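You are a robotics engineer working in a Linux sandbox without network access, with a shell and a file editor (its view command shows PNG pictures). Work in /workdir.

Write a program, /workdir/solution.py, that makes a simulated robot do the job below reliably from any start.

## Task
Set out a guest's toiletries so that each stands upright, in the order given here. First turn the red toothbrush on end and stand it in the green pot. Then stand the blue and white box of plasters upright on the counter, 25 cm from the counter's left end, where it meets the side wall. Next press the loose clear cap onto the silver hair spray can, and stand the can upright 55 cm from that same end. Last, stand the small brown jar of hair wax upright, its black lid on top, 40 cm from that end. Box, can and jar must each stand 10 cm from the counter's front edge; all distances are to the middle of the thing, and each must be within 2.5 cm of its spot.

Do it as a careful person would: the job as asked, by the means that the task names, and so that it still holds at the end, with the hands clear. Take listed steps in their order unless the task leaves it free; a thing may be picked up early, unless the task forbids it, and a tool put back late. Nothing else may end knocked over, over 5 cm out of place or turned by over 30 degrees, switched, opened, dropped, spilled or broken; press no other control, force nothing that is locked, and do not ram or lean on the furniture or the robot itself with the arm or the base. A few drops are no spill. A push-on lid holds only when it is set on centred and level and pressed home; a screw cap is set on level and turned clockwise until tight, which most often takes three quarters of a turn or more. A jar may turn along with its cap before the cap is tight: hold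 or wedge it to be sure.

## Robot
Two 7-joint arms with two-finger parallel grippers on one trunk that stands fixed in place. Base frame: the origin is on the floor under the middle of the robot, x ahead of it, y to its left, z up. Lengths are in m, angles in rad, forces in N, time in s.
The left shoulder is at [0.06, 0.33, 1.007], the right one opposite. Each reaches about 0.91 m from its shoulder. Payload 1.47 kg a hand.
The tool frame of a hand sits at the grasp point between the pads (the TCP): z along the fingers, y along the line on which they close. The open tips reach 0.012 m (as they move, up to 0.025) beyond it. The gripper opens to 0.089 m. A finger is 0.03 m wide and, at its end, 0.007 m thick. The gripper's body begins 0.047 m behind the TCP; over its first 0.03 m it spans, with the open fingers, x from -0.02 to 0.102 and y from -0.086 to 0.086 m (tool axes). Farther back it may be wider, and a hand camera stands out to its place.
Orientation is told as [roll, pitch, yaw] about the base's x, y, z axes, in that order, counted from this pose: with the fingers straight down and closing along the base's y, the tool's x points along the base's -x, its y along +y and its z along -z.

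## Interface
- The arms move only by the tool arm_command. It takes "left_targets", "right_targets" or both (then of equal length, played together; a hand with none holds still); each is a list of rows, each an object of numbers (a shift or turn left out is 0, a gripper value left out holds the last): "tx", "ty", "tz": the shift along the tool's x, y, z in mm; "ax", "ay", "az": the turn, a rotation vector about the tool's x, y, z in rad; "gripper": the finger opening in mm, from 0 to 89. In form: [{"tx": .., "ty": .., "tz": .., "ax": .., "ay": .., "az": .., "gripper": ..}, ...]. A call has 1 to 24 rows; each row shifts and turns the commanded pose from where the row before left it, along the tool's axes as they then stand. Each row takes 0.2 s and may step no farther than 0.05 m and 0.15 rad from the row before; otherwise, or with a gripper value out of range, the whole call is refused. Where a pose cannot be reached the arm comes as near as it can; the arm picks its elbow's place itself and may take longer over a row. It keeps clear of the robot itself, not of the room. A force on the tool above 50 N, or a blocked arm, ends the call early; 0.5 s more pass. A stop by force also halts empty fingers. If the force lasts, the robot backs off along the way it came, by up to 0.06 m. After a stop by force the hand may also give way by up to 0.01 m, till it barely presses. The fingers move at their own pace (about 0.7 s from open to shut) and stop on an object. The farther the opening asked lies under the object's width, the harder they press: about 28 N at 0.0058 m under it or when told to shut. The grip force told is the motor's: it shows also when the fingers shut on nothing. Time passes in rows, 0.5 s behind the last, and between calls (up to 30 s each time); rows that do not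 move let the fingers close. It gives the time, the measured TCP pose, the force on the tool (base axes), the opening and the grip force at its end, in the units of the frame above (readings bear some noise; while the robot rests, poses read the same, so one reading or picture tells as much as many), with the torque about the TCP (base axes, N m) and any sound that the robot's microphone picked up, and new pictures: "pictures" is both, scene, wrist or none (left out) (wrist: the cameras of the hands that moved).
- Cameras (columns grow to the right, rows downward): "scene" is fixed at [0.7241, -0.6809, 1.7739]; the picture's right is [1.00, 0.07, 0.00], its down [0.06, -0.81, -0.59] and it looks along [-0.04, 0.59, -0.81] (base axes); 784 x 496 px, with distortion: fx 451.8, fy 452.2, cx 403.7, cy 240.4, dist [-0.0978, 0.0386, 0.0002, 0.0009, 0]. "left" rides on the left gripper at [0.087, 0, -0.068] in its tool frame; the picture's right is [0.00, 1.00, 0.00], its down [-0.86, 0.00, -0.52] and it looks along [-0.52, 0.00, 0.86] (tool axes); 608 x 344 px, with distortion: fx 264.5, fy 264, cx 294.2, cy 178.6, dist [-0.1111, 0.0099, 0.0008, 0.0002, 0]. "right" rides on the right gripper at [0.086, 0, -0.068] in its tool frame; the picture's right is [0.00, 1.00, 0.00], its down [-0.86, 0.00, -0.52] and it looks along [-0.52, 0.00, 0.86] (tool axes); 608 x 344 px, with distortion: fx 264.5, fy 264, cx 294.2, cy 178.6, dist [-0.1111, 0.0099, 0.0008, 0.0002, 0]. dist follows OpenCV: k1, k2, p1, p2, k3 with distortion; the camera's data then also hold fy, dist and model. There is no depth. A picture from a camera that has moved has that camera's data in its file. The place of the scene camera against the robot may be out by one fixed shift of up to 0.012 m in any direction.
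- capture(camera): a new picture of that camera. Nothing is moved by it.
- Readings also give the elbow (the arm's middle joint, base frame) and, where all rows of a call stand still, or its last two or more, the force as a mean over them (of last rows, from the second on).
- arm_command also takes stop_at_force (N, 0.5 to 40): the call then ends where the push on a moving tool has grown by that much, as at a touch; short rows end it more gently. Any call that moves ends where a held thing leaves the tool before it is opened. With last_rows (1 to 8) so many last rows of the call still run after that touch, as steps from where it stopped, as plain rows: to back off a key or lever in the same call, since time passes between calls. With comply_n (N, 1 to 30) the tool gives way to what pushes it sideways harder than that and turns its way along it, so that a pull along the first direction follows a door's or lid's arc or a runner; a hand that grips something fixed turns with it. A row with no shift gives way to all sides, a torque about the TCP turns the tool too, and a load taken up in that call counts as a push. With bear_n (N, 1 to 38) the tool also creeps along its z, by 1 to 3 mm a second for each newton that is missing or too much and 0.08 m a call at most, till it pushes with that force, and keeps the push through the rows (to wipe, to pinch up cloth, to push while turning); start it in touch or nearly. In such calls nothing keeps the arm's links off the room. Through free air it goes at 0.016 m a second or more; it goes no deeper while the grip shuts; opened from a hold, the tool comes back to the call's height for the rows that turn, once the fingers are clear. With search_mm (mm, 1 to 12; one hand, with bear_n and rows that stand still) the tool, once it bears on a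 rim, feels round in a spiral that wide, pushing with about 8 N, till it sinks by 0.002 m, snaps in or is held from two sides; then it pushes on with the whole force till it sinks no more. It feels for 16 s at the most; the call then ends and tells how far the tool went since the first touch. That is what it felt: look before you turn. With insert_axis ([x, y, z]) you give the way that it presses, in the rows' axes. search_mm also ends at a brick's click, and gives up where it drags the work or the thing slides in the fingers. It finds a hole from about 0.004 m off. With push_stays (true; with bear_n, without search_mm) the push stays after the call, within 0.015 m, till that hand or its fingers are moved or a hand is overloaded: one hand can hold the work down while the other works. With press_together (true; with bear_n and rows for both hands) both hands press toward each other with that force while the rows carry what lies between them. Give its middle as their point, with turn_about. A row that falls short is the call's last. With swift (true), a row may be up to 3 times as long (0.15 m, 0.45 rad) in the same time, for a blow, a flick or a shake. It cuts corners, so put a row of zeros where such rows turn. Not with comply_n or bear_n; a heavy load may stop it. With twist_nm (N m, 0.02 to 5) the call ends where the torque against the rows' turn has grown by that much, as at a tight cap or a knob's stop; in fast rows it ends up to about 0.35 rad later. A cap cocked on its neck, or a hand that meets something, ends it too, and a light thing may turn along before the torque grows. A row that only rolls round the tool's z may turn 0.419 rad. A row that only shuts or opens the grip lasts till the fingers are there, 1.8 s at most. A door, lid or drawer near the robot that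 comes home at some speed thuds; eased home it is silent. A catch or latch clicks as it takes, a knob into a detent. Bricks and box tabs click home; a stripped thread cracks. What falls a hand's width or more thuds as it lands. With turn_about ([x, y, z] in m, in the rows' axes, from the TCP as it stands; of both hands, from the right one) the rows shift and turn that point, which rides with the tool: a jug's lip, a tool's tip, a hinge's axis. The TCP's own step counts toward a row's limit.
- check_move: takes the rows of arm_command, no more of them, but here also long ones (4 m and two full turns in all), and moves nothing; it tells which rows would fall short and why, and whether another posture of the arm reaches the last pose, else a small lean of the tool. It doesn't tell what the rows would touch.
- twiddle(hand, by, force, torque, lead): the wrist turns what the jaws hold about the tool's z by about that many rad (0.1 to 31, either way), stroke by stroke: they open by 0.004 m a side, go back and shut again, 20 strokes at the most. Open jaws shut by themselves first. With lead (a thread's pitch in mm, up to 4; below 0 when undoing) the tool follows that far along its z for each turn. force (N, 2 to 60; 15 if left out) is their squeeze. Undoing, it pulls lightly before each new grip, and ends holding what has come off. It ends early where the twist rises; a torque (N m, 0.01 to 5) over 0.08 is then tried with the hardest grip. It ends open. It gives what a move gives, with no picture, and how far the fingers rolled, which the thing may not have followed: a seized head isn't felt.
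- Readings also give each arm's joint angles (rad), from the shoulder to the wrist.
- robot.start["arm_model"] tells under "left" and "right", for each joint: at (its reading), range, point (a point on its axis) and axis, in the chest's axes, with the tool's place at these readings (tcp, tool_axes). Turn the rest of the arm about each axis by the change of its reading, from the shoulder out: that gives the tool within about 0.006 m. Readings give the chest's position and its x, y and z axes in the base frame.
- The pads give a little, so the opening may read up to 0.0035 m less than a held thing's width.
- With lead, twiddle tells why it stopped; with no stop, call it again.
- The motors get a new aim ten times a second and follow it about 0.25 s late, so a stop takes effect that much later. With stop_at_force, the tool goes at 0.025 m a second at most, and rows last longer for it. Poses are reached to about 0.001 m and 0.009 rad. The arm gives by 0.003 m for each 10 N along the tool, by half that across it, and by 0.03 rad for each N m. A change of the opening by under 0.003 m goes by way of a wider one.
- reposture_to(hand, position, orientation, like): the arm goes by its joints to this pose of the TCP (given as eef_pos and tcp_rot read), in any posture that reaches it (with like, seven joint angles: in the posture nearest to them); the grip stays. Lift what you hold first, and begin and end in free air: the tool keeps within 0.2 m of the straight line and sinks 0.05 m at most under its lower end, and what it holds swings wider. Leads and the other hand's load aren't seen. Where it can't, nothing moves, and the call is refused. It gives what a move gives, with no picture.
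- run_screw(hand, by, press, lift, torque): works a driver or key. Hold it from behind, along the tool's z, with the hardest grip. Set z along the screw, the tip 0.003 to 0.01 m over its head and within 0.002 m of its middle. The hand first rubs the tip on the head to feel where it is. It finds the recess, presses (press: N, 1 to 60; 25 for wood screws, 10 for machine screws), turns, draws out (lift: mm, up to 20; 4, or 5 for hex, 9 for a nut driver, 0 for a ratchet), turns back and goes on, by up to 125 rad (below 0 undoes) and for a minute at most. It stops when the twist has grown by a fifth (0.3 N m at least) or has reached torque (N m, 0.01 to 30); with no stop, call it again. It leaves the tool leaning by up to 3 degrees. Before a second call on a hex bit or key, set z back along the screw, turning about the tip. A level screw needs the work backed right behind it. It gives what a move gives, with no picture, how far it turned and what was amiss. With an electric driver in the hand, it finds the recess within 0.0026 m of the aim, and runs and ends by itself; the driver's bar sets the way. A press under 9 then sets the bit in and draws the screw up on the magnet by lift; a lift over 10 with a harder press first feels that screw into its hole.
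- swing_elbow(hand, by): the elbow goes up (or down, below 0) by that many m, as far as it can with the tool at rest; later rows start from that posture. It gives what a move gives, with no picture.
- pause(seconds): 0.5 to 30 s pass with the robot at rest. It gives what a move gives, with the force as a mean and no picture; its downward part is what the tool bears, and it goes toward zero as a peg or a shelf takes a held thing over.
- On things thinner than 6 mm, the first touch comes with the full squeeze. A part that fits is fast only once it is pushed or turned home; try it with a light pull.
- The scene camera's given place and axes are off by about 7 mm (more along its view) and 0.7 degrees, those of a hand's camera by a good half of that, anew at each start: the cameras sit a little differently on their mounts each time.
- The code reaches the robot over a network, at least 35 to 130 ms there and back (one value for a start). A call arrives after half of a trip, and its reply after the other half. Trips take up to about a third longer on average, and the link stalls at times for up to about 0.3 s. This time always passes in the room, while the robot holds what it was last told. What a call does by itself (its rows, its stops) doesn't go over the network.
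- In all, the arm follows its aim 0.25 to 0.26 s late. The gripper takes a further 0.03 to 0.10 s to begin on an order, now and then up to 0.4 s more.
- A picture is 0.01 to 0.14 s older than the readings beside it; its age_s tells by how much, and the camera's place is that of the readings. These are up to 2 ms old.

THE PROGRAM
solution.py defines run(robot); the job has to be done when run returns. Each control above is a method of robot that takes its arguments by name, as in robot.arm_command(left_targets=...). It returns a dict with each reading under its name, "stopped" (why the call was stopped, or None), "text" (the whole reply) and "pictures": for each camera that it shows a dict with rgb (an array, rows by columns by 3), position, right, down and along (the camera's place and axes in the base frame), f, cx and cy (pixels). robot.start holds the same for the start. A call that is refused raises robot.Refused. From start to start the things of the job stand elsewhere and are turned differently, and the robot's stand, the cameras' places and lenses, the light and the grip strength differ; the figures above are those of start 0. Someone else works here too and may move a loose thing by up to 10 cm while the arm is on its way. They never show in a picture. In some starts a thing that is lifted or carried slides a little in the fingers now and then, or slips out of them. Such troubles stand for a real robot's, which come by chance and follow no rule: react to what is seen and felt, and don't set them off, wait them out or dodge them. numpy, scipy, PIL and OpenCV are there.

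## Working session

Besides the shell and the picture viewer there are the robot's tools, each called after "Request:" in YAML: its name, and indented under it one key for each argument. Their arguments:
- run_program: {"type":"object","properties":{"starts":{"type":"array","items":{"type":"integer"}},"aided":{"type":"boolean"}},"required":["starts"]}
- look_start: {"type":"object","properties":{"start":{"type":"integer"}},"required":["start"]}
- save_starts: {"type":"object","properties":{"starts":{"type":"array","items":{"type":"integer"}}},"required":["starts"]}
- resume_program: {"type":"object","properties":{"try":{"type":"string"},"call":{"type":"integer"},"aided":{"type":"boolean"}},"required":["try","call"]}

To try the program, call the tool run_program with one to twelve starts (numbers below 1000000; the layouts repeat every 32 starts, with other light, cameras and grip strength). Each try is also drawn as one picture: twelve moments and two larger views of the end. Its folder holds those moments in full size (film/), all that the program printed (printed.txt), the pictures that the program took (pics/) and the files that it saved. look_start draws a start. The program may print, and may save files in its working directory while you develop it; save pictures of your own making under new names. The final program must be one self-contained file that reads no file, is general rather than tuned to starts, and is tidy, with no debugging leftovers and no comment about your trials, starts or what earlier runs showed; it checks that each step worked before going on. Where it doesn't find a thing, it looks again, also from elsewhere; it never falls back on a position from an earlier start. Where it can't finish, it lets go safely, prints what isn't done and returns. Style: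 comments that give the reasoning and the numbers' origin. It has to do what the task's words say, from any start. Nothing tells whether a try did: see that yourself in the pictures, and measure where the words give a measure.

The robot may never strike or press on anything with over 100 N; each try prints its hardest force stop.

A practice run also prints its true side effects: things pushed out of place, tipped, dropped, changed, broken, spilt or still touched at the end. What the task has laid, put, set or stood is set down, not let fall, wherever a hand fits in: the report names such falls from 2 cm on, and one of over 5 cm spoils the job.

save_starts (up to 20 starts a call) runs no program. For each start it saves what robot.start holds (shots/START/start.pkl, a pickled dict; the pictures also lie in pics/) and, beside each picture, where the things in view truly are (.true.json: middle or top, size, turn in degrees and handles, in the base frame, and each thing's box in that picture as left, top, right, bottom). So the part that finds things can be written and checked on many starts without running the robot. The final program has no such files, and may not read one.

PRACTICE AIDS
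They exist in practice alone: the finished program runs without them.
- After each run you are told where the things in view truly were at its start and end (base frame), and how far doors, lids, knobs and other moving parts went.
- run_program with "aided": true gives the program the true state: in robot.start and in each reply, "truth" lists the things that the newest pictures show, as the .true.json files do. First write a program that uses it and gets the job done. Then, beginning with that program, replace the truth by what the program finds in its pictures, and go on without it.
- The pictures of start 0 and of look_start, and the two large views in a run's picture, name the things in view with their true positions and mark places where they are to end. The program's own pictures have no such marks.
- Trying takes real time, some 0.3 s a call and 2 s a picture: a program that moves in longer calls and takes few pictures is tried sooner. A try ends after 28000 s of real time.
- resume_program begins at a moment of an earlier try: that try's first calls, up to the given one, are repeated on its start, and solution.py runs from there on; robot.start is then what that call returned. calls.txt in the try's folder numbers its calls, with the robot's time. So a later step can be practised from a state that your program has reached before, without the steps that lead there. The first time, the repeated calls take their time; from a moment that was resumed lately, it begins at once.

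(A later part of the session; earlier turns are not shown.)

```bash
cd /workdir; cat dev/parts/60_job.py
```

```text
# ---------------------------------------------------------------------------
# The job
# ---------------------------------------------------------------------------

ATTEMPTS = 10       # for each step
ON_SPOT = 0.016     # of the task's 0.025, the rest is left for the cameras' error
TOUCH = 2.5         # well over the force reading's noise of 0.5
PRESS = 16          # the cap snaps on at 10 to 13; from about 17 on, the pads slide on it


@dataclass
class Goal:
    """Where a held thing is to go. poses(held) gives the hand's end poses and their costs."""
    place: np.ndarray
    poses: object
    rise: float = LIFT      # the way ends this far above, and the rest is felt for
    into: tuple = ()        # the thing that it goes into or onto


class NoWay(Trouble):
    def __init__(self, name, goal):
        super().__init__(f"neither hand can bring the {name} to its place")
        self.name, self.goal = name, goal


class Job:
    def __init__(self, robot):
        self.world = World(robot)
        self.things = self.world.things
        self.cap_holds = False
        self.cap_in_doubt = False       # it has been lost from sight, and may be upside down
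        self.blind = {"pot": [], "can": []}     # headings at which the hand over it could not make it out

    # --- Goals -------------------------------------------------------------

    def spot(self, name):
        return self.world.counter.place(FROM_EDGE, FROM_WALL[name])

    def onto_spot(self, name):
        """The task's spot or, if something stands close by, a place as near to it as may be."""
        shifts = np.vstack([[0, 0], 0.012 * turn(2, np.arange(8) * np.pi / 4)[:, :2, 0]])

        def poses(held):
            ends = holding_poses(held, self.spot(name) + shifts)
            cost = np.repeat(300 * np.hypot(*shifts.T), len(HEADINGS))
            # The box looks best with its face to the front.
            return ends, cost + (name == "box") * 0.5 * np.abs(np.cos(ends[:, HEADING] - self.world.counter.yaw))
        return Goal(self.spot(name), poses)

    def aside(self, name, near=None, away=(), any_way_up=False):
        """A place with room all round, off the task's spots and well away from some other
        places, as near as may be to where the thing is or to a given place."""
        from_edge, from_wall = lattice(np.arange(0.08, 0.27, 0.03), np.arange(0.12, 1.05, 0.03)).T
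        beside_sink = (from_edge < 0.18) | (from_wall < 0.55)
        places = self.world.counter.place(from_edge[beside_sink], from_wall[beside_sink])
        taken = [thing.centre[:2] for other, thing in self.things.items() if other != name]
        taken += [self.spot(other) for other in FROM_WALL]
        wanted = [0.16 if "brush" in (name, other) else 0.11 for other in self.things if other != name]
        wanted += [0.11] * len(FROM_WALL) + [0.2] * len(away)
        lack = np.clip(wanted - np.linalg.norm(places[:, None] - [*taken, *away], axis=2), 0, None)
        if near is None:
            near = self.holder(name).pose[:2] if self.holder(name) else self.things[name].centre[:2]
        cost = 5 * np.linalg.norm(places - near, axis=1) + 60 * lack.max(1)
        best = np.argsort(cost)[:8]
        leans = (0, *LYING, np.pi) if any_way_up else (0,)
        # The brush cannot stand, and no hand turns a thing over in one go.
        if name == "brush" or self.upside_down(name):
            leans = LYING

        def poses(held):
            ends = np.vstack([holding_poses(held, places[best], lean=lean) for lean in leans])
            return ends, np.repeat(np.add.outer(np.abs(leans), cost[best]), len(HEADINGS)) + np.abs(ends[:, TILT])
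        return Goal(places[best[0]], poses)

    def blindness(self, name, ends):
        """A cost on poses like those in which the arm may have hidden this thing from the cameras."""
        return 4.0 * (np.abs(wrap(ends[:, HEADING, None] - self.blind[name])) < 0.7).sum(1)

    def into_pot(self):
        """Let go upright, the brush would fall against the rim and its foot skid across the pot.
        So it is set in leaning by 0.12 rad and off centre, which brings it within 5 mm of the rim."""
        def poses(held):
            ends, costs = [], []
            for lean in (-0.12, 0.12):
                leaning = holding_poses(held, self.things["pot"].centre[:2], COUNTER_Z + POT_FLOOR, lean)
                axes = tool_axes(leaning)[:, :2]
                outward = unit(axes @ held.up)
                away = np.sum(outward * axes[..., 2], axis=1) > 0
                # The shaft runs 4 mm behind the brush's middle as seen from the hand, and a push on the rim
                # would tip the light pot. A lean away from the hand is best: the brush then drops clear of it.
                leaning[:, :2] += np.where(away, 0.024, 0.029)[:, None] * outward
                ends.append(leaning)
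                costs.append(np.where(away, 0.0, 0.5))
            ends = np.vstack(ends)
            return ends, np.concatenate(costs) + np.abs(ends[:, TILT]) + self.blindness("pot", ends)
        # Its foot passes 25 mm over the rim, which allows for a slide in the fingers.
        return Goal(self.things["pot"].centre[:2], poses, 2 * HALF["pot"][2] - POT_FLOOR + 0.025, ("pot",))

    def onto_can(self):
        def poses(held):
            ends = holding_poses(held, self.things["can"].centre[:2], COUNTER_Z + CAP_SEAT)
            return ends, self.blindness("can", ends)
        return Goal(self.things["can"].centre[:2], poses, 2 * HALF["can"][2] - CAP_SEAT + 0.025, ("can",))

    # --- Taking hold -------------------------------------------------------

    def upside_down(self, name):
        return name in self.things and self.things[name].up[2] < -0.7

    def holder(self, name):
        return next((hand for hand in self.world.hands if hand.held and hand.held.name == name), None)

    def plan_pick(self, hand, name, goal, without):
        """The best grasp from which the thing can go on to its goal, and the route to above it."""
        thing, world = self.things[name], self.world
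        grasps = grasps_of(thing, goal.into)
        gap = grasps[0].opening
        poses = np.array([grasp.pose for grasp in grasps])
        top = thing.centre[2] + thing.depth()
        rise = np.maximum(0.05, top + HOVER + lowest_tip(poses[:, TILT], gap) - poses[:, Z])
        descent = subdivide(np.stack([raised(poses, rise), poses], 1), 0.02, 1)
        cost = tightness(world.scene(hand, without, near=(name,)).hand_clearance(descent, gap), begins_tight=False)
        cost += [grasp.cost for grasp in grasps]
        ways = plan_travel(world.scene(hand, without), hand, raised(poses, rise), cost, gap, poses[:, None])
        best, tried = (np.inf, None, None), set()
        for total, i, route, joints in ways:
            kind = tuple(np.round(poses[i, HEADING:] * [1, 20, 20]))     # like grasps fare alike
            if kind in tried:
                continue
            tried.add(kind)
            grasp = replace(grasps[i], pose=raised(route[-1], -rise[i]))
            carry = plan_carry(world.scene(hand, (name, *without), reserve=True), hand, joints, grasp.pose,
                               grasp.held, grasp.width, *goal.poses(grasp.held), goal.rise, goal.into)
            if carry and total + carry[0] < best[0]:
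                best = total + carry[0], grasp, route
            if len(tried) >= (4 if best[1] else 24):
                break
        return best[1:]

    def expect(self, thing, within):
        """Raise unless a thing was seen where it was, and that close."""
        if thing.name in self.world.missing:
            raise Trouble(f"the {thing.name} is not where it was")
        now = self.things[thing.name]
        if np.linalg.norm(now.centre - thing.centre) > within or np.trace(now.axes.T @ thing.axes) < 2.9:
            raise Trouble(f"the {thing.name} has moved")
        return now

    def choose(self, name, goal, without=()):
        """Hand, grasp and route to take a thing to its goal, were some others not there; or None."""
        # The hand on whose side the thing and its goal lie gets the first try.
        for hand in self.world.hands[::1 if self.things[name].centre[Y] + goal.place[Y] > -0.1 else -1]:
            self.world.stand_by(self.world.other(hand))
            if hand.twisted:
                self.world.overhead(hand, np.clip(hand.pose[Y], -0.34, 0.2))
            grasp, route = self.plan_pick(hand, name, goal, without)
            if grasp:
                return hand, grasp, route
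        return None

    def make_way(self, name, goal):
        """No hand can take a thing to its goal: move it or a neighbour aside, or bring the two closer."""
        if name == "brush":
            goal = self.aside(name)
            if self.choose(name, goal):
                return self.put(name, goal)
        ends = np.array([self.things[name].centre[:2], goal.place])
        for other in [other for other in self.things if other not in (name, "brush", "pot", *goal.into)]:
            close = np.linalg.norm(ends - self.things[other].centre[:2], axis=1).min() < 0.2
            if close and self.choose(name, goal, without=(other,)):
                steps = len(self.steps_left())
                self.put(other, self.aside(other, away=ends))
                if len(self.steps_left()) > steps:
                    # The neighbour is to go back to its spot next, so this one has to leave first.
                    self.put(name, self.aside(name))
                return None
        if np.linalg.norm(ends[0] - ends[1]) > 0.2 or "can" not in goal.into:
            return self.put(name, self.aside(name, near=goal.place))
        return self.put("can", self.aside("can", near=self.spot("capped can"), away=ends[1:]))

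    def pick(self, name, goal):
        self.empty_hands()
        world, thing = self.world, self.things[name]
        choice = self.choose(name, goal)
        if choice is None:
            raise NoWay(name, goal)
        hand, grasp, route = choice

        hand.grip(grasp.opening)
        known = dict(self.things)
        if route[-2, Z] > route[-1, Z] + 0.04:
            self.go(hand, route[1:-1])
            world.look(hand)
            for other in known.values():
                self.expect(other, 0.02)
            route = route[-2:]
        self.go(hand, route[1:])
        world.look(hand, name)
        for other in known.values():
            self.expect(other, 0.02)

        # The grasp follows what the close look tells.
        now = self.things[name]
        swing = now.axes @ thing.axes.T
        pose = grasp.pose.copy()
        pose[:3] = now.centre + swing @ (pose[:3] - thing.centre)
        pose[HEADING] += np.arctan2(swing[1, 0], swing[0, 0])
        hover = raised(pose, hand.pose[Z] - pose[Z])
        self.go(hand, [hover])
        if name == "cap" and self.cap_in_doubt and now.upright:
            self.feel_for_top(hand, now)
            hand.grip(grasp.opening)
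        try:
            self.close_on(hand, now, pose, grasp)
        except Trouble:
            hand.grip(grasp.opening)
            hand.move([hover], 0.02)
            raise
        return hand

    def feel_for_top(self, hand, cap):
        """The clear cap looks the same either way up, so the shut tips feel whether they go into it."""
        hover, inside = hand.pose, hand.pose.copy()
        inside[:3] = cap.centre - tip_reach(0) * tool_axes(hover)[:, 2]
        inside[Z] = cap.centre[Z] + cap.half[Z] + lowest_tip(hover[TILT], 0) - 0.008
        hand.grip(0)
        self.go(hand, [raised(inside, 0.02)], 0.01)
        closed = hand.feel(inside, TOUCH)
        self.go(hand, [raised(inside, 0.02), hover], 0.01)
        if not closed:
            self.things["cap"] = replace(cap, axes=cap.axes @ turn(1, np.pi))
            raise Trouble("the cap stands upside down")
        self.cap_in_doubt = False

    def close_on(self, hand, thing, pose, grasp):
        if hand.feel(raised(pose, 0.003), 4, 0.01):
            self.world.missing.add(thing.name)
            raise Trouble(f"the hand met something on its way down to the {thing.name}")
        self.world.track(self.world.view(hand), thing.name)
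        self.expect(thing, 0.008)
        if thing.name == "brush":
            # Tips that are 3 mm up ride over the thin neck, so they feel for the counter and
            # keep in light touch with it (0.5 mm makes under 2 N).
            hand.grip(grasp.width + 0.007)
            hand.feel(raised(pose, -0.008), 2, 0.002)
            hand.move([raised(hand.pose, -0.0005)])
        else:
            hand.move([pose])
        hand.grip(0)
        # The pads give by up to 3.5 mm.
        if not max(grasp.width - 0.007, 0.003) < hand.gap < grasp.width + 0.008:
            self.world.missing.add(thing.name)
            raise Trouble(f"the fingers missed the {thing.name}")
        held = grasp.held.moved(pose[:3], tool_axes(pose)).seen_from(*hand.measured())
        held.centre[1] = grasp.held.centre[1]       # the fingers centre it
        hand.held, hand.width = held, hand.gap
        del self.things[thing.name]

    # --- Carrying and setting down -----------------------------------------

    def go(self, hand, route, *steps, **options):
        stopped = hand.move(route, *steps, **options)
        self.check_hold(hand)
        if stopped:
            raise Trouble(f"the {hand.side} arm was stopped: {stopped}")

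    def check_hold(self, hand):
        """Raise if the fingers have closed up, as the held thing is gone then."""
        if hand.held and hand.gap < 0.6 * hand.width:
            name = hand.held.name
            self.let_go(hand)
            self.world.missing.add(name)
            raise Trouble(f"the {name} slipped out of the fingers")

    def carry(self, hand, goal):
        """Bring the held thing over its goal, allowing for slides in the fingers and for things
        that were moved meanwhile. Returns the end pose, which then lies straight below."""
        world = self.world
        for _ in range(5):
            world.stand_by(world.other(hand))
            plan = plan_carry(world.scene(hand), hand, hand.joints, hand.pose, hand.held, hand.width,
                              *goal.poses(hand.held), goal.rise, goal.into)
            if plan is None:
                raise Trouble(f"no way to carry the {hand.held.name}")
            _, route, end = plan
            chosen = np.argmin(np.abs(wrap(goal.poses(hand.held)[0] - end)).sum(1))
            known = dict(self.things)
            self.go(hand, route[1:2], 0.015)
            self.go(hand, route[2:-1], 0.02, 0.1)
            # A thing that has slid down in the fingers meets what is under it early.
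            if hand.feel(route[-1], 6, 0.02):
                self.go(hand, [raised(hand.pose, LIFT)], 0.015)
            self.check_hold(hand)
            views = world.look(hand, *goal.into)
            if world.missing.intersection(goal.into):
                self.blind[goal.into[0]].append(end[HEADING])
                raise Trouble(f"the {goal.into[0]} is not where it was")
            if goal.into:
                # The hand's own camera sees the cap well, but the thin brush only edge on.
                seen = fit_in_hand(views[:1 + (hand.held.name == "brush")], hand.held, hand.measured())
                if seen is None:
                    self.empty_hands()
                    raise Trouble("it was not to be seen how the brush lay in the fingers")
                hand.held = seen
            change = wrap(goal.poses(hand.held)[0][chosen] - end)
            shifted = max(np.linalg.norm(self.things[name].centre - known[name].centre) for name in known)
            if np.linalg.norm(change[:2]) < 0.008 and abs(change[TILT]) < 0.06 and shifted < 0.015:
                end = end + change
                self.go(hand, [raised(end, hand.pose[Z] - end[Z])], 0.003, 0.03)
                return end
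        raise Trouble(f"the {hand.held.name} does not come to rest over its place")

    def let_go(self, hand):
        """Open the fingers and draw back. The thing is taken to be where it was held."""
        thing = hand.held.moved(*hand.measured())
        hand.grip(hand.width + 0.025)
        hand.held = None
        self.things[thing.name] = thing
        self.world.slant.pop(thing.name, None)
        return thing

    def set_down(self, hand, end, goal):
        """Lower the held thing until it rests, let go, and withdraw."""
        touched = hand.feel(raised(end, -0.03), TOUCH)
        self.check_hold(hand)
        for name in goal.into:
            # The last chance to see that it was moved meanwhile.
            centre = self.things[name].centre
            self.world.track(self.world.view(self.world.other(hand)), name)
            touched &= name not in self.world.missing and np.linalg.norm(self.things[name].centre - centre) < 0.015
        if not touched or hand.pose[Z] > end[Z] + 0.03:
            hand.move([raised(end, goal.rise)], 0.015)
            raise Trouble(f"the {hand.held.name} did not come down on its place")
        away = withdrawn(hand.pose, hand.held)
        thing = self.let_go(hand)
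        self.go(hand, [away], 0.02)
        return thing

    def put(self, name, goal):
        """Move a thing to a goal on the counter, and see that it rests there."""
        hand = self.holder(name) or self.pick(name, goal)
        thing = self.set_down(hand, self.carry(hand, goal), goal)
        self.things[name] = settled(thing)
        self.world.look(hand, name)

    # --- The steps ---------------------------------------------------------

    def pot_brush(self):
        goal = self.into_pot()
        hand = self.holder("brush") or self.pick("brush", goal)
        end = self.carry(hand, goal)
        # The foot goes in at the pot's middle, which best allows for an unseen turn in the fingers.
        # The slanting way down is aimed at 30 mm under the pot's floor, and so 4 mm farther out.
        outward = np.pad(unit((tool_axes(end) @ hand.held.up)[:2]), (0, 4))
        self.go(hand, [hand.pose - 0.017 * outward], 0.004)
        self.set_down(hand, end + 0.004 * outward, goal)
        self.see_into_pot(hand)

    def see_into_pot(self, hand):
        """The red handle in the pot shows only from above, and from some places the head hides it."""
        world = self.world
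        world.stand_by(world.other(hand))
        for aside in (0, 0.08, -0.08):
            pot = self.things["pot"].centre
            world.overhead(hand, pot[Y] + aside, world.counter.measure(pot)[0])
            view = world.view(hand)
            world.track(view, "pot")
            world.find([view], ["brush"])
            if world.potted:
                return

    def stand(self, name):
        for other in [other for other in ("can", "capped can", "cap", "jar", "box") if other in self.things]:
            balls = self.things[other].balls()
            room = (standing(name, self.spot(name)).distance(balls[:, :3].T) - balls[:, 3]).min()
            if other != name and not self.holder(name) and room < -0.004:
                self.put(other, self.aside(other))
        self.put(name, self.aside(name) if self.upside_down(name) else self.onto_spot(name))

    def cap_can(self):
        for name in ("can", "cap", "capped can"):
            if name in self.things and not self.things[name].upright:
                return self.put(name, self.aside(name))
        if "capped can" in self.things:
            # The cap has come down on the can, or the can has fallen, so it may be loose.
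            return self.press_home(self.pick("capped can", self.onto_spot("capped can")))
        goal = self.onto_can()
        hand = self.holder("cap") or self.pick("cap", goal)
        end = self.carry(hand, goal)
        touched = hand.feel(raised(end, -0.025), 3)
        self.check_hold(hand)
        # The cap first meets the can 2 mm above its seat, or up to 20 mm sooner if it has slid unseen
        # in the fingers. Higher up than that, it is on the can's shoulder or on the button.
        if not touched or hand.pose[Z] > end[Z] + 0.025:
            self.go(hand, [raised(end, goal.rise)], 0.01)
            raise Trouble("the cap did not go onto the can")
        tool = hand.measured()
        hand.held = standing("capped can", hand.held.moved(*tool).centre).seen_from(*tool)
        del self.things["can"]
        return self.press_home(hand)

    def press_home(self, hand):
        """Press the cap down and try it: it is home if the can's weight of 1.6 N comes up with it."""
        can = standing("can", hand.held.moved(*hand.measured()).centre)
        hand.feel(raised(hand.pose, -0.022), PRESS, 0.001)
        self.check_hold(hand)
        position, axes = hand.measured()
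        hand.held = standing("capped can", can.centre).seen_from(position, axes)
        self.go(hand, [raised(hand.pose, position[Z] + LIFT - hand.pose[Z])], 0.005)
        self.cap_holds = hand.load() > 0.9
        if not self.cap_holds:
            cap = standing("cap", can.centre).moved(CAP_SEAT * UP, np.eye(3))
            hand.held, self.things["can"] = cap.seen_from(position, axes), can
            self.go(hand, [raised(hand.pose, self.onto_can().rise - LIFT)], 0.01)
            raise Trouble("the cap does not hold on the can")

    def stands(self, name):
        thing = self.things.get(name)
        return (thing is not None and thing.upright and name not in self.world.missing
                and np.linalg.norm(thing.centre[:2] - self.spot(name)) < ON_SPOT)

    def steps_left(self):
        steps = [("stand the toothbrush in the pot", self.world.potted, self.pot_brush),
                 ("stand the box on its spot", self.stands("box"), lambda: self.stand("box")),
                 ("press the cap onto the can", self.cap_holds, self.cap_can),
                 ("stand the can on its spot", self.stands("capped can"), lambda: self.stand("capped can")),
                 ("stand the jar on its spot", self.stands("jar"), lambda: self.stand("jar"))]
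        return [(what, action) for what, done, action in steps if not done]

    def empty_hands(self):
        """Put down whatever is held: close by if there is a way, else straight below."""
        for hand in self.world.hands:
            try:
                if hand.held:
                    self.put(hand.held.name, self.aside(hand.held.name, any_way_up=True))
            except Trouble:
                if hand.held:
                    hand.feel(raised(hand.pose, COUNTER_Z - hand.pose[Z]), TOUCH)
                    self.world.missing.add(self.let_go(hand).name)
                    hand.move([raised(hand.pose, 0.06)], 0.02)

    def last_look(self):
        """With both hands clear above the counter, check everything once more."""
        world, (left, right) = self.world, self.world.hands
        self.see_into_pot(right)
        world.stand_by(right)
        world.overhead(left, self.spot("jar")[1])
        view = world.view(left)
        world.missing |= {"box", "capped can", "jar"} - world.track(view)

    def run(self):
        world, attempts = self.world, {}
        world.survey()
        checked = False
        while True:
            if world.missing:
                self.empty_hands()
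                self.cap_holds &= "capped can" not in world.missing
                self.cap_in_doubt |= bool(world.missing & {"cap", "capped can"})
                world.find_missing()
            steps = self.steps_left()
            if checked and not steps:
                return
            what, action = steps[0] if steps else ("check the result", self.last_look)
            attempts[what] = attempts.get(what, 0) + 1
            if attempts[what] > ATTEMPTS:
                raise Stuck(f"too many attempts to {what}")
            try:
                try:
                    action()
                except NoWay as blocked:
                    self.make_way(blocked.name, blocked.goal)
            except Trouble as trouble:
                print(f"Starting anew, as {trouble}.")
                # What fails twice with one grasp is tried with a fresh one.
                if attempts[what] % 2 == 0:
                    self.empty_hands()
            checked = not steps and not world.missing


def run(robot):
    job = Job(robot)
    try:
        job.run()
        print("Done: the toothbrush stands in the pot, and box, capped can and jar stand on their spots.")
    except (Stuck, robot.Refused) as reason:
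        job.empty_hands()
        left = "; ".join(what for what, _ in job.steps_left()) or "the last check"
        print(f"Stopped: {reason}. Not done: {left}.")
```

```bash
cd /workdir; ls runs/073_start3093 runs/073_start3093/film runs/073_start3093/pics | head -70; cat dev/lg.sh; ls runs | tail -30
```

```text
runs/073_start3093:
calls.txt
film
film.png
pics
printed.txt
solution.py

runs/073_start3093/film:
00_0s.png
01_21s.png
02_57s.png
03_74s.png
04_99s.png
05_122s.png
06_152s.png
07_187s.png
08_222s.png
09_249s.png
10_296s.png
11_333s.png

runs/073_start3093/pics:
000_left.json
000_left.png
000_right.json
000_right.png
000_scene.json
000_scene.png
004_right.json
004_right.png
009_left.json
009_left.png
012_left.json
012_left.png
018_right.json
018_right.png
019_left.json
019_left.png
022_right.json
022_right.png
023_left.json
023_left.png
027_right.json
027_right.png
041_left.json
041_left.png
045_right.json
045_right.png
049_right.json
049_right.png
050_left.json
050_left.png
053_right.json
053_right.png
054_left.json
054_left.png
057_right.json
057_right.png
070_right.json
070_right.png
071_left.json
071_left.png
075_left.json
075_left.png
081_left.json
081_left.png
091_right.json
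091_right.png
096_left.json
#!/bin/bash
# lg.sh run from to : log without routine fits
awk -v a=${2:-0} -v b=${3:-9999} '{n=substr($0,2,3)+0; if(n>=a && n<=b) print}' /workdir/runs/$1/log.txt | grep -v "${4:-fit n=1 v=1\|  view }" | sed 's/up \[0.0, 0.0, 1.0\] x \[1.0, 0.0, 0.0\] //; s/ \+/ /g' | cut -c1-210
067_start3087
067_start3088
067_start3089
067_start3090
067_start3091
068_start3081
069_start3081
070_start3081
071_start3065
071_start3081
072_start104
072_start110
072_start166
072_start178
072_start3005
072_start3019
072_start3020
072_start3081
073_start3092
073_start3093
073_start3094
073_start3095
073_start3096
073_start3097
073_start3098
073_start3099
073_start3100
073_start3101
073_start3102
073_start3103
```

View /workdir/runs/073_start3095/film.png

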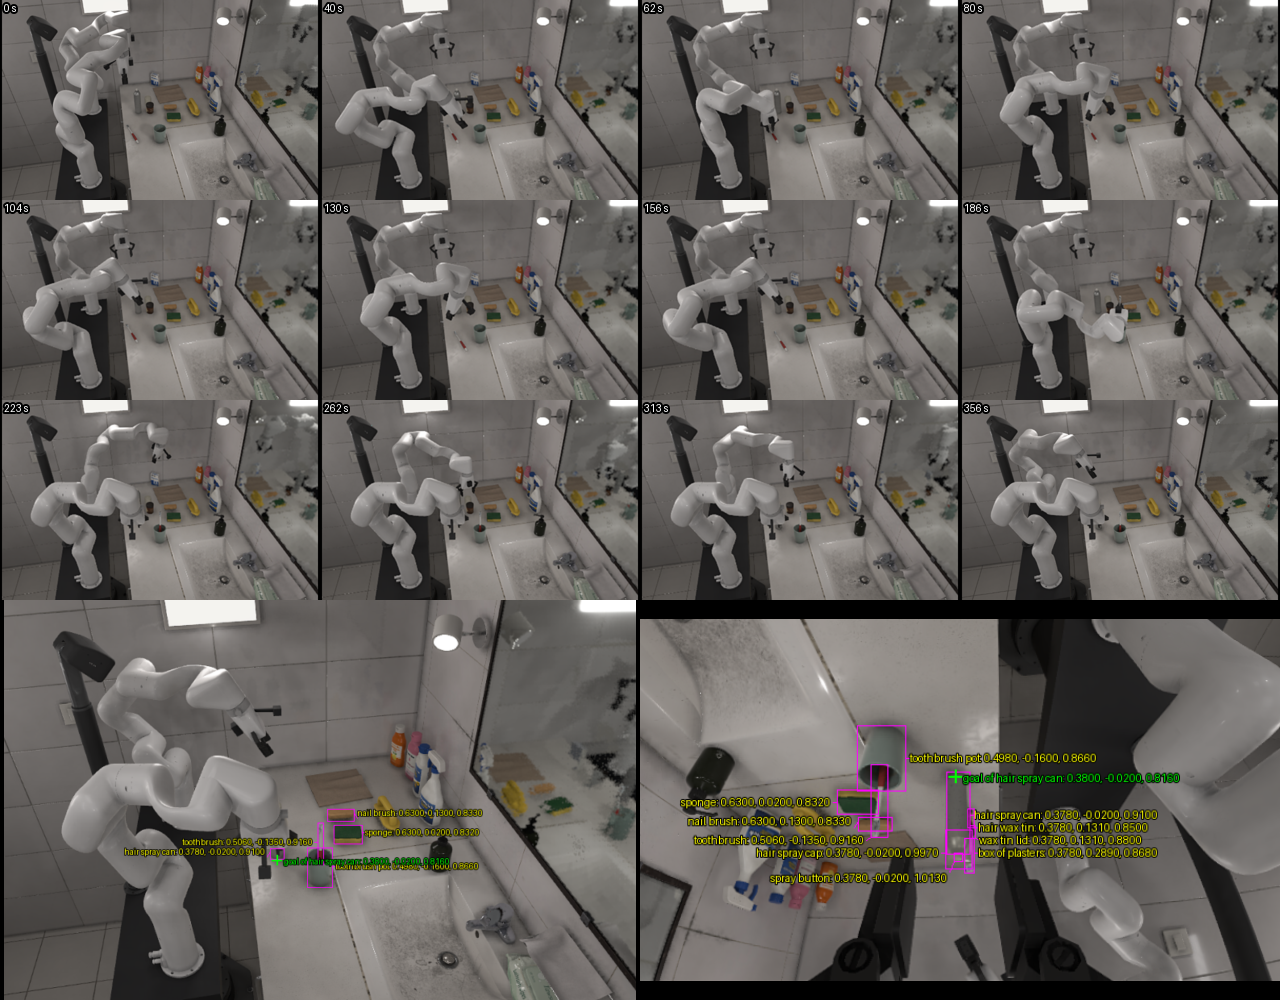

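```bash
cd /workdir; for r in $(grep -l "slipped out" runs/0[0-9][0-9]_start*/printed.txt); do echo -n "$r: "; grep -c "slipped out" $r | tr '\n' ' '; grep "slipped out" $r | head -1; done
```

```text
runs/009_start41/printed.txt: 1 Starting anew, as the brush slipped out of the fingers.
runs/013_start46/printed.txt: 1 Starting anew, as the box slipped out of the fingers.
runs/015_start66/printed.txt: 1 Starting anew, as the brush slipped out of the fingers.
runs/016_start0/printed.txt: 1 Starting anew, as the cap slipped out of the fingers.
runs/016_start1/printed.txt: 1 Starting anew, as the cap slipped out of the fingers.
runs/016_start10/printed.txt: 1 Starting anew, as the cap slipped out of the fingers.
runs/016_start11/printed.txt: 1 Starting anew, as the cap slipped out of the fingers.
runs/016_start12/printed.txt: 2 Starting anew, as the brush slipped out of the fingers.
runs/016_start13/printed.txt: 1 Starting anew, as the box slipped out of the fingers.
runs/016_start2/printed.txt: 1 Starting anew, as the cap slipped out of the fingers.
runs/016_start3/printed.txt: 1 Starting anew, as the brush slipped out of the fingers.
runs/016_start6/printed.txt: 1 Starting anew, as the brush slipped out of the fingers.
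runs/016_start7/printed.txt: 1 Starting anew, as the box slipped out of the fingers.
runs/016_start9/printed.txt: 1 Starting anew, as the capped slipped out of the fingers.
runs/020_start1/printed.txt: 2 Starting anew, as the cap slipped out of the fingers.
runs/020_start11/printed.txt: 1 Starting anew, as the cap slipped out of the fingers.
runs/020_start12/printed.txt: 1 Starting anew, as the brush slipped out of the fingers.
runs/020_start13/printed.txt: 1 Starting anew, as the box slipped out of the fingers.
runs/020_start2/printed.txt: 1 Starting anew, as the cap slipped out of the fingers.
runs/020_start3/printed.txt: 1 Starting anew, as the brush slipped out of the fingers.
runs/020_start7/printed.txt: 1 Starting anew, as the box slipped out of the fingers.
runs/020_start8/printed.txt: 1 Starting anew, as the jar slipped out of the fingers.
runs/021_start0/printed.txt: 1 Starting anew, as the cap slipped out of the fingers.
runs/021_start11/printed.txt: 1 Starting anew, as the cap slipped out of the fingers.
runs/021_start13/printed.txt: 1 Starting anew, as the box slipped out of the fingers.
runs/021_start7/printed.txt: 1 Starting anew, as the brush slipped out of the fingers.
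runs/021_start9/printed.txt: 1 Starting anew, as the capped slipped out of the fingers.
runs/028_start104/printed.txt: 1 Starting anew, as the brush slipped out of the fingers.
runs/028_start110/printed.txt: 1 Starting anew, as the brush slipped out of the fingers.
runs/038_start178/printed.txt: 1 Starting anew, as the brush slipped out of the fingers.
runs/039_start166/printed.txt: 1 Starting anew, as the brush slipped out of the fingers.
runs/044_start4/printed.txt: 1 Starting anew, as the brush slipped out of the fingers.
runs/049_start3019/printed.txt: 1 Starting anew, as the brush slipped out of the fingers.
runs/049_start3020/printed.txt: 1 Starting anew, as the brush slipped out of the fingers.
runs/071_start3081/printed.txt: 1 Starting anew, as the brush slipped out of the fingers.
runs/072_start110/printed.txt: 1 Starting anew, as the brush slipped out of the fingers.
runs/072_start3005/printed.txt: 1 Starting anew, as the brush slipped out of the fingers.
runs/073_start3093/printed.txt: 1 Starting anew, as the brush slipped out of the fingers.
runs/073_start3095/printed.txt: 1 Starting anew, as the brush slipped out of the fingers.
runs/073_start3097/printed.txt: 1 Starting anew, as the brush slipped out of the fingers.
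runs/073_start3102/printed.txt: 1 Starting anew, as the brush slipped out of the fingers.
```

```bash
cd /workdir; for r in $(grep -l "slipped out" runs/07[0-2]_start*/printed.txt); do d=$(dirname $r); echo == $d; grep -n "slipped" $d/log.txt | head -2; n=$(grep -n "slipped" $d/log.txt | head -1 | cut -d: -f1); [ -n "$n" ] && sed -n "$((n-12)),$((n+3))p" $d/log.txt | cut -c1-220; done
```

```text
== runs/071_start3081
66:[ 47  103.2] !! TROUBLE the brush slipped out of the fingers
[ 37   86.4]       fit n=1 v=1 d=0.52 s=0.40 cap [628.6, 180.7, 846.0] up [0.0, 0.0, 1.0] x [1.0, 0.0, 0.0] err [-1.4, 0.7, 0.0] tilt 0 yaw -90.0
[ 37   86.4]       fit n=1 v=1 d=0.14 s=0.59 brush [528.1, -243.6, 823.0] up [0.33, -0.94, 0.0] x [0.0, -0.0, -1.0] err [-0.9, 0.4, -1.0] tilt 0 yaw -70.0
[ 37   86.4]       fit n=49 v=1 d=0.14 s=0.59 brush [528.1, -243.6, 823.0] up [0.33, -0.94, 0.0] x [0.0, -0.0, -1.0] err [-0.9, 0.4, -1.0] tilt 0 yaw -70.0
[ 39   91.1]    feel 4 False short of aim [-0.3, -0.2, 0.1] F [-0.8, -0.8, 0.0] gap 0.024
[ 39   91.1]     view right 16 [0.54, -0.28, 0.85, 1.91, 0.0, 0.0]
[ 40   91.1]       fit n=1 v=1 d=0.10 s=0.57 brush [528.2, -243.0, 823.0] up [0.33, -0.94, 0.0] x [0.0, -0.0, -1.0] err [-0.8, 1.0, -1.0] tilt 0 yaw -70.0
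[ 40   91.1]       fit n=49 v=1 d=0.10 s=0.57 brush [528.1, -242.2, 823.0] up [0.33, -0.94, 0.0] x [0.0, -0.0, -1.0] err [-0.9, 1.8, -1.0] tilt 0 yaw -70.0
[ 42   94.2]    feel 2 True short of aim [-0.1, -0.1, 6.8] F [-1.0, -0.3, 0.8] gap 0.0161
[ 44   96.0]   holding brush 0.01 err [-0.7, 1.5, -1.0] tilt 0 yaw -70.0
[ 44   96.0] route [[0.54, -0.28, 0.84, 1.91, 0.0, 0.0], [0.54, -0.28, 0.88, 1.91, 0.0, 0.0], [0.49, -0.31, 0.97, 1.91, -1.46, 0.0], [0.49, -0.31, 1.07, 1.91, -1.46, 0.0], [0.62, -0.37, 1.07, 2.09, -1.46, 0.0], [0.62, -0
[ 45  101.2]   !! stop: stopped in row 6 (right hand): the held thing left the tool; the commanded pose is now the measured one
[ 47  103.2]   let go brush [528.3, -243.8, 862.2] up [0.33, -0.94, -0.0] x [-0.0, -0.0, -1.0] err [-4.7, 4.2, 38.2] tilt 0 yaw -70.0
[ 47  103.2] !! TROUBLE the brush slipped out of the fingers
[ 48  103.2]    leg [0.54, -0.28, 0.88, 1.91, -0.01, 0.0] 0.0347 brush [0.533, -0.248, 0.824] 0 pot [0.613, -0.361, 0.866] None
[ 48  103.2] !! find missing {'brush'}
[ 49  109.0]     view right 17 [0.53, -0.14, 1.16, -0.0, 0.5, 0.0]
== runs/072_start110
40:[ 25   71.1] !! TROUBLE the brush slipped out of the fingers
[ 16   55.4]       fit n=1 v=1 d=0.53 s=0.42 can [383.1, -38.2, 918.5] up [0.0, 0.0, 1.0] x [1.0, 0.0, 0.0] err [-2.9, -1.2, 8.5] tilt 0 yaw 55.0
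[ 16   55.4]       fit n=1 v=1 d=0.46 s=0.32 cap [528.5, 229.5, 846.0] up [0.0, 0.0, 1.0] x [1.0, 0.0, 0.0] err [-1.5, -0.5, 0.0] tilt 0 yaw -90.0
[ 16   55.4]       fit n=1 v=1 d=0.18 s=0.59 brush [377.5, -375.7, 823.0] up [0.61, -0.79, 0.0] x [0.0, -0.0, -1.0] err [-0.5, 0.3, -1.0] tilt 0 yaw -52.0
[ 16   55.4]       fit n=49 v=1 d=0.18 s=0.59 brush [377.5, -375.7, 823.0] up [0.61, -0.79, 0.0] x [0.0, -0.0, -1.0] err [-0.5, 0.3, -1.0] tilt 0 yaw -52.0
[ 18   60.5]    feel 4 False short of aim [0.2, -0.3, -1.1] F [0.6, 0.1, 0.0] gap 0.0247
[ 18   60.5]     view right 9 [0.4, -0.4, 0.85, -0.91, 0.0, 0.0]
[ 19   60.5]       fit n=1 v=1 d=0.15 s=0.49 brush [377.9, -376.5, 823.0] up [0.61, -0.79, 0.0] x [0.0, -0.0, -1.0] err [-0.1, -0.5, -1.0] tilt 0 yaw -52.0
[ 19   60.5]       fit n=49 v=1 d=0.15 s=0.48 brush [377.5, -376.3, 823.0] up [0.62, -0.79, 0.0] x [0.0, -0.0, -1.0] err [-0.5, -0.3, -1.0] tilt 0 yaw -52.0
[ 21   63.5]    feel 2 True short of aim [-0.1, -0.4, 6.9] F [1.0, 0.2, 0.6] gap 0.0159
[ 23   65.4]   holding brush 0.01 err [-0.8, 0.0, -1.0] tilt 0 yaw -52.0
[ 23   65.4] route [[0.4, -0.4, 0.84, -0.91, 0.0, 0.0], [0.4, -0.4, 0.88, -0.91, 0.0, 0.0], [0.46, -0.3, 0.97, 1.83, 1.45, 0.0], [0.46, -0.3, 1.07, 1.83, 1.45, 0.0], [0.51, -0.21, 1.07, 1.83, 1.45, 0.0], [0.51, -0.21, 1.
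[ 25   71.1]   let go brush [378.0, -375.8, 863.4] up [0.61, -0.79, 0.0] x [0.0, -0.0, -1.0] err [-3.0, 3.2, 39.4] tilt 11 yaw -51.0
[ 25   71.1] !! TROUBLE the brush slipped out of the fingers
[ 26   71.1]    leg [0.4, -0.4, 0.88, -0.91, 0.0, 0.0] 0.0348 brush [0.381, -0.379, 0.824] 11 pot [0.517, -0.213, 0.866] None
[ 26   71.1] !! find missing {'brush'}
[ 27   75.4]     view right 10 [0.43, -0.28, 1.16, 0.0, 0.5, 0.0]
== runs/072_start3005
42:[ 27   71.0] !! TROUBLE the brush slipped out of the fingers
[ 17   54.6]       fit n=1 v=1 d=0.49 s=0.41 cap [578.4, 233.2, 846.0] up [0.0, 0.0, 1.0] x [1.0, 0.0, 0.0] err [-1.6, 3.2, 0.0] tilt 0 yaw -90.0
[ 17   54.6]       fit n=1 v=1 d=0.15 s=0.63 brush [500.0, -310.5, 823.0] up [-0.96, 0.27, 0.0] x [-0.0, 0.0, -1.0] err [3.0, -0.5, -1.0] tilt 0 yaw 165.0
[ 17   54.6]       fit n=49 v=1 d=0.15 s=0.63 brush [495.9, -309.3, 823.0] up [-0.96, 0.26, 0.0] x [-0.0, 0.0, -1.0] err [-1.1, 0.7, -1.0] tilt 0 yaw 165.0
[ 19   59.8]    feel 4 False short of aim [0.8, -0.8, -1.3] F [0.3, -0.1, 0.4] gap 0.0234
[ 19   59.8]     view right 9 [0.47, -0.3, 0.85, -0.27, 0.0, 0.0]
[ 20   59.8]       fit n=1 v=1 d=0.11 s=0.49 brush [498.1, -310.2, 823.0] up [-0.97, 0.26, 0.0] x [-0.0, 0.0, -1.0] err [1.1, -0.2, -1.0] tilt 0 yaw 165.0
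[ 20   59.8]       fit n=49 v=1 d=0.11 s=0.49 brush [498.0, -310.2, 823.0] up [-0.96, 0.26, 0.0] x [-0.0, 0.0, -1.0] err [1.0, -0.2, -1.0] tilt 0 yaw 165.0
[ 22   62.8]    feel 2 True short of aim [0.7, -0.8, 7.1] F [0.6, -0.6, 0.2] gap 0.0159
[ 24   64.7]   holding brush 0.0098 err [2.7, -1.4, -1.0] tilt 2 yaw 166.0
[ 24   64.7] route [[0.47, -0.3, 0.84, -0.27, 0.0, 0.0], [0.47, -0.3, 0.88, -0.27, 0.0, 0.0], [0.53, -0.19, 0.97, -1.31, -1.45, 0.0], [0.53, -0.19, 1.07, -1.31, -1.45, 0.0], [0.6, -0.08, 1.07, -1.31, -1.45, 0.0], [0.6, -
[ 25   69.0]   !! stop: stopped in row 6 (right hand): the held thing left the tool; the commanded pose is now the measured one
[ 27   71.0]   let go brush [498.8, -311.5, 862.9] up [-0.96, 0.27, 0.0] x [-0.0, 0.0, -1.0] err [6.8, -3.5, 38.9] tilt 11 yaw 164.0
[ 27   71.0] !! TROUBLE the brush slipped out of the fingers
[ 28   71.0]    leg [0.47, -0.3, 0.88, -0.27, -0.0, 0.0] 0.0347 brush [0.492, -0.308, 0.824] 11 pot [0.597, -0.094, 0.866] None
[ 28   71.0] !! find missing {'brush'}
[ 29   74.6]     view right 10 [0.48, -0.21, 1.16, 0.0, 0.5, 0.0]
```

```bash
cd /workdir; cat dev/hook_carry.py | head -50; for d in runs/071_* runs/072_*; do echo == $d; grep -A4 "holding brush" $d/log.txt | grep "leg\|holding" | cut -c1-170; done
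```

```text
# stop after the brush's first carry; log the route and the truth of the brush after each leg
_pc=plan_carry
def plan_carry(scene,hand,joints,pose,held,*a,**k):
    r=_pc(scene,hand,joints,pose,held,*a,**k)
    if hand.held and r: log('route',[r2(p) for p in r[1]])
    return r
_go=Job.go
def _g(j,hand,route,*a,**k):
    if not(hand.held and hand.held.name=='brush'): return _go(j,hand,route,*a,**k)
    try: _go(j,hand,route,*a,**k)
    finally:
        SPY.capture(camera='scene'); b=SPY.T['toothbrush']
        log('   leg',r2(hand.pose),round(hand.gap,4),'brush',b['centre'],b.get('tilt'),'pot',SPY.T['toothbrush pot']['centre'], hand.held and err(hand.held.moved(*hand.measured())))
Job.go=_g
_pb=Job.pot_brush
def _p(j):
    _pb(j); raise SystemExit
Job.pot_brush=_p
_run2=run
def run(robot):
    try: _run2(robot)
    except SystemExit: pass
== runs/071_start3065
[ 24   63.0]   holding brush 0.01 err [0.6, 0.0, -1.0] tilt 0 yaw 90.0
[ 26   68.1]    leg [0.41, -0.11, 0.88, 1.57, 0.0, 0.0] 0.01 brush [0.405, -0.147, 0.864] 0 pot [0.409, -0.368, 0.866] err [0.5, -0.8, -2.1] tilt 0 yaw 90.0
[ 30   81.3]    leg [0.41, -0.38, 1.07, -1.31, 1.45, 0.0] 0.01 brush [0.412, -0.39, 1.037] 84 pot [0.409, -0.368, 0.866] err [1.1, -2.3, -0.6] tilt 84 yaw -73.0
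== runs/071_start3081
[ 44   96.0]   holding brush 0.01 err [-0.7, 1.5, -1.0] tilt 0 yaw -70.0
[ 66  136.3]   holding brush 0.0111 err [-0.3, 0.1, -1.0] tilt 0 yaw -70.0
[ 68  140.9]    leg [0.54, -0.27, 0.88, 1.92, 0.0, 0.0] 0.0111 brush [0.533, -0.248, 0.864] 0 pot [0.613, -0.361, 0.866] err [-0.4, -0.4, -1.8] tilt 0 yaw -70.0
[ 71  148.4]    leg [0.62, -0.37, 1.06, 2.09, -1.45, 0.0] 0.0111 brush [0.624, -0.381, 1.037] 83 pot [0.613, -0.361, 0.866] err [0.7, -1.2, -0.7] tilt 83 yaw -56.0
== runs/072_start104
[ 24   59.6]   holding brush 0.0096 err [0.5, -0.2, -1.0] tilt 0 yaw 25.0
[ 26   64.7]    leg [0.48, -0.14, 0.88, 0.43, 0.0, 0.0] 0.0096 brush [0.448, -0.153, 0.865] 0 pot [0.543, -0.419, 0.866] err [0.5, 0.4, -1.0] tilt 0 yaw 25.0
[ 29   74.3]    leg [0.54, -0.43, 1.07, -1.57, 1.45, 0.0] 0.0096 brush [0.544, -0.445, 1.034] 83 pot [0.543, -0.419, 0.866] err [0.1, -2.3, 0.7] tilt 83 yaw -91.0
== runs/072_start110
[ 23   65.4]   holding brush 0.01 err [-0.8, 0.0, -1.0] tilt 0 yaw -52.0
[ 26   71.1]    leg [0.4, -0.4, 0.88, -0.91, 0.0, 0.0] 0.0348 brush [0.381, -0.379, 0.824] 11 pot [0.517, -0.213, 0.866] None
[ 44  106.3]   holding brush 0.0097 err [1.5, -0.5, -1.0] tilt 10 yaw -51.0
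[ 46  110.7]    leg [0.4, -0.41, 0.88, -0.89, 0.0, 0.0] 0.0097 brush [0.381, -0.38, 0.864] 10 pot [0.517, -0.213, 0.866] err [1.6, 0.2, -1.4] tilt 10 yaw -51.0
[ 50  122.5]    leg [0.51, -0.21, 1.07, 2.09, 1.45, 0.0] 0.0097 brush [0.507, -0.194, 1.035] 83 pot [0.517, -0.213, 0.866] err [-1.4, 0.9, 0.7] tilt 83 yaw 121.0
== runs/072_start166
[ 23   65.0]   holding brush 0.01 err [0.6, 1.5, -1.0] tilt 1 yaw 63.0
[ 25   69.0]    leg [0.4, -0.03, 0.88, 1.09, 0.0, 0.0] 0.01 brush [0.385, -0.06, 0.864] 1 pot [0.525, -0.042, 0.866] err [1.1, 1.5, -1.3] tilt 1 yaw 62.0
[ 28   76.6]    leg [0.52, -0.03, 1.07, 2.09, 1.45, 0.0] 0.01 brush [0.514, -0.022, 1.034] 83 pot [0.525, -0.042, 0.866] err [-0.9, 1.7, 1.7] tilt 83 yaw 121.0
== runs/072_start178
[ 24   64.6]   holding brush 0.0098 err [1.3, 1.4, -1.0] tilt 0 yaw -148.0
[ 26   69.0]    leg [0.55, -0.27, 0.88, 0.56, 0.0, 0.0] 0.0098 brush [0.573, -0.249, 0.864] 0 pot [0.609, -0.096, 0.866] err [2.0, 1.1, -1.8] tilt 0 yaw -148.0
[ 29   79.5]    leg [0.61, -0.09, 1.07, -1.57, -1.45, 0.0] 0.0098 brush [0.61, -0.073, 1.039] 83 pot [0.609, -0.096, 0.866] err [-0.2, 0.9, -2.6] tilt 83 yaw 95.0
== runs/072_start3005
[ 24   64.7]   holding brush 0.0098 err [2.7, -1.4, -1.0] tilt 2 yaw 166.0
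[ 46  105.0]   holding brush 0.0105 err [6.9, -2.1, -1.0] tilt 10 yaw 163.0
[ 48  109.0]    leg [0.47, -0.3, 0.88, -0.27, 0.0, 0.0] 0.0105 brush [0.492, -0.308, 0.864] 10 pot [0.597, -0.094, 0.866] err [6.4, -2.2, -1.2] tilt 10 yaw 163.0
[ 51  117.2]    leg [0.6, -0.08, 1.07, -1.31, -1.45, 0.0] 0.0105 brush [0.594, -0.068, 1.044] 84 pot [0.597, -0.094, 0.866] err [-0.4, 0.4, -7.5] tilt 84 yaw 94.0
== runs/072_start3019
[ 24   65.9]   holding brush 0.0106 err [3.9, -5.6, -1.0] tilt 0 yaw 121.0
[ 26   69.6]    leg [0.57, -0.29, 0.88, -1.03, 0.0, 0.0] 0.0103 brush [0.582, -0.316, 0.864] 0 pot [0.54, -0.142, 0.866] err [3.6, -5.3, -1.5] tilt 0 yaw 121.0
[ 29   77.6]    leg [0.54, -0.13, 1.07, -1.31, -1.45, 0.0] 0.0103 brush [0.534, -0.122, 1.041] 84 pot [0.54, -0.142, 0.866] err [-0.7, 1.0, -5.6] tilt 84 yaw 112.0
== runs/072_start3020
[ 25   67.7]   holding brush 0.0095 err [0.4, 1.0, -1.0] tilt 3 yaw 95.0
[ 27   72.9]    leg [0.49, -0.08, 0.88, -1.48, 0.0, 0.0] 0.0095 brush [0.497, -0.113, 0.864] 3 pot [0.636, -0.237, 0.866] err [-0.2, 1.0, -1.6] tilt 3 yaw 95.0
[ 30   80.4]    leg [0.64, -0.23, 1.07, -2.09, -1.45, 0.0] 0.0095 brush [0.648, -0.218, 1.036] 83 pot [0.636, -0.237, 0.866] err [1.1, 1.7, 0.7] tilt 83 yaw 60.0
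== runs/072_start3081
[ 24   65.4]   holding brush 0.0105 err [-0.0, -0.9, -1.0] tilt 0 yaw -74.0
[ 26   70.8]    leg [0.5, -0.35, 0.88, 1.85, 0.0, 0.0] 0.0105 brush [0.497, -0.327, 0.864] 0 pot [0.613, -0.361, 0.866] err [0.2, -0.7, -1.5] tilt 0 yaw -74.0
[ 29   78.1]    leg [0.62, -0.37, 1.06, 2.09, -1.45, 0.0] 0.0105 brush [0.625, -0.38, 1.034] 83 pot [0.613, -0.361, 0.866] err [0.7, -1.7, 0.7] tilt 83 yaw -54.0
```

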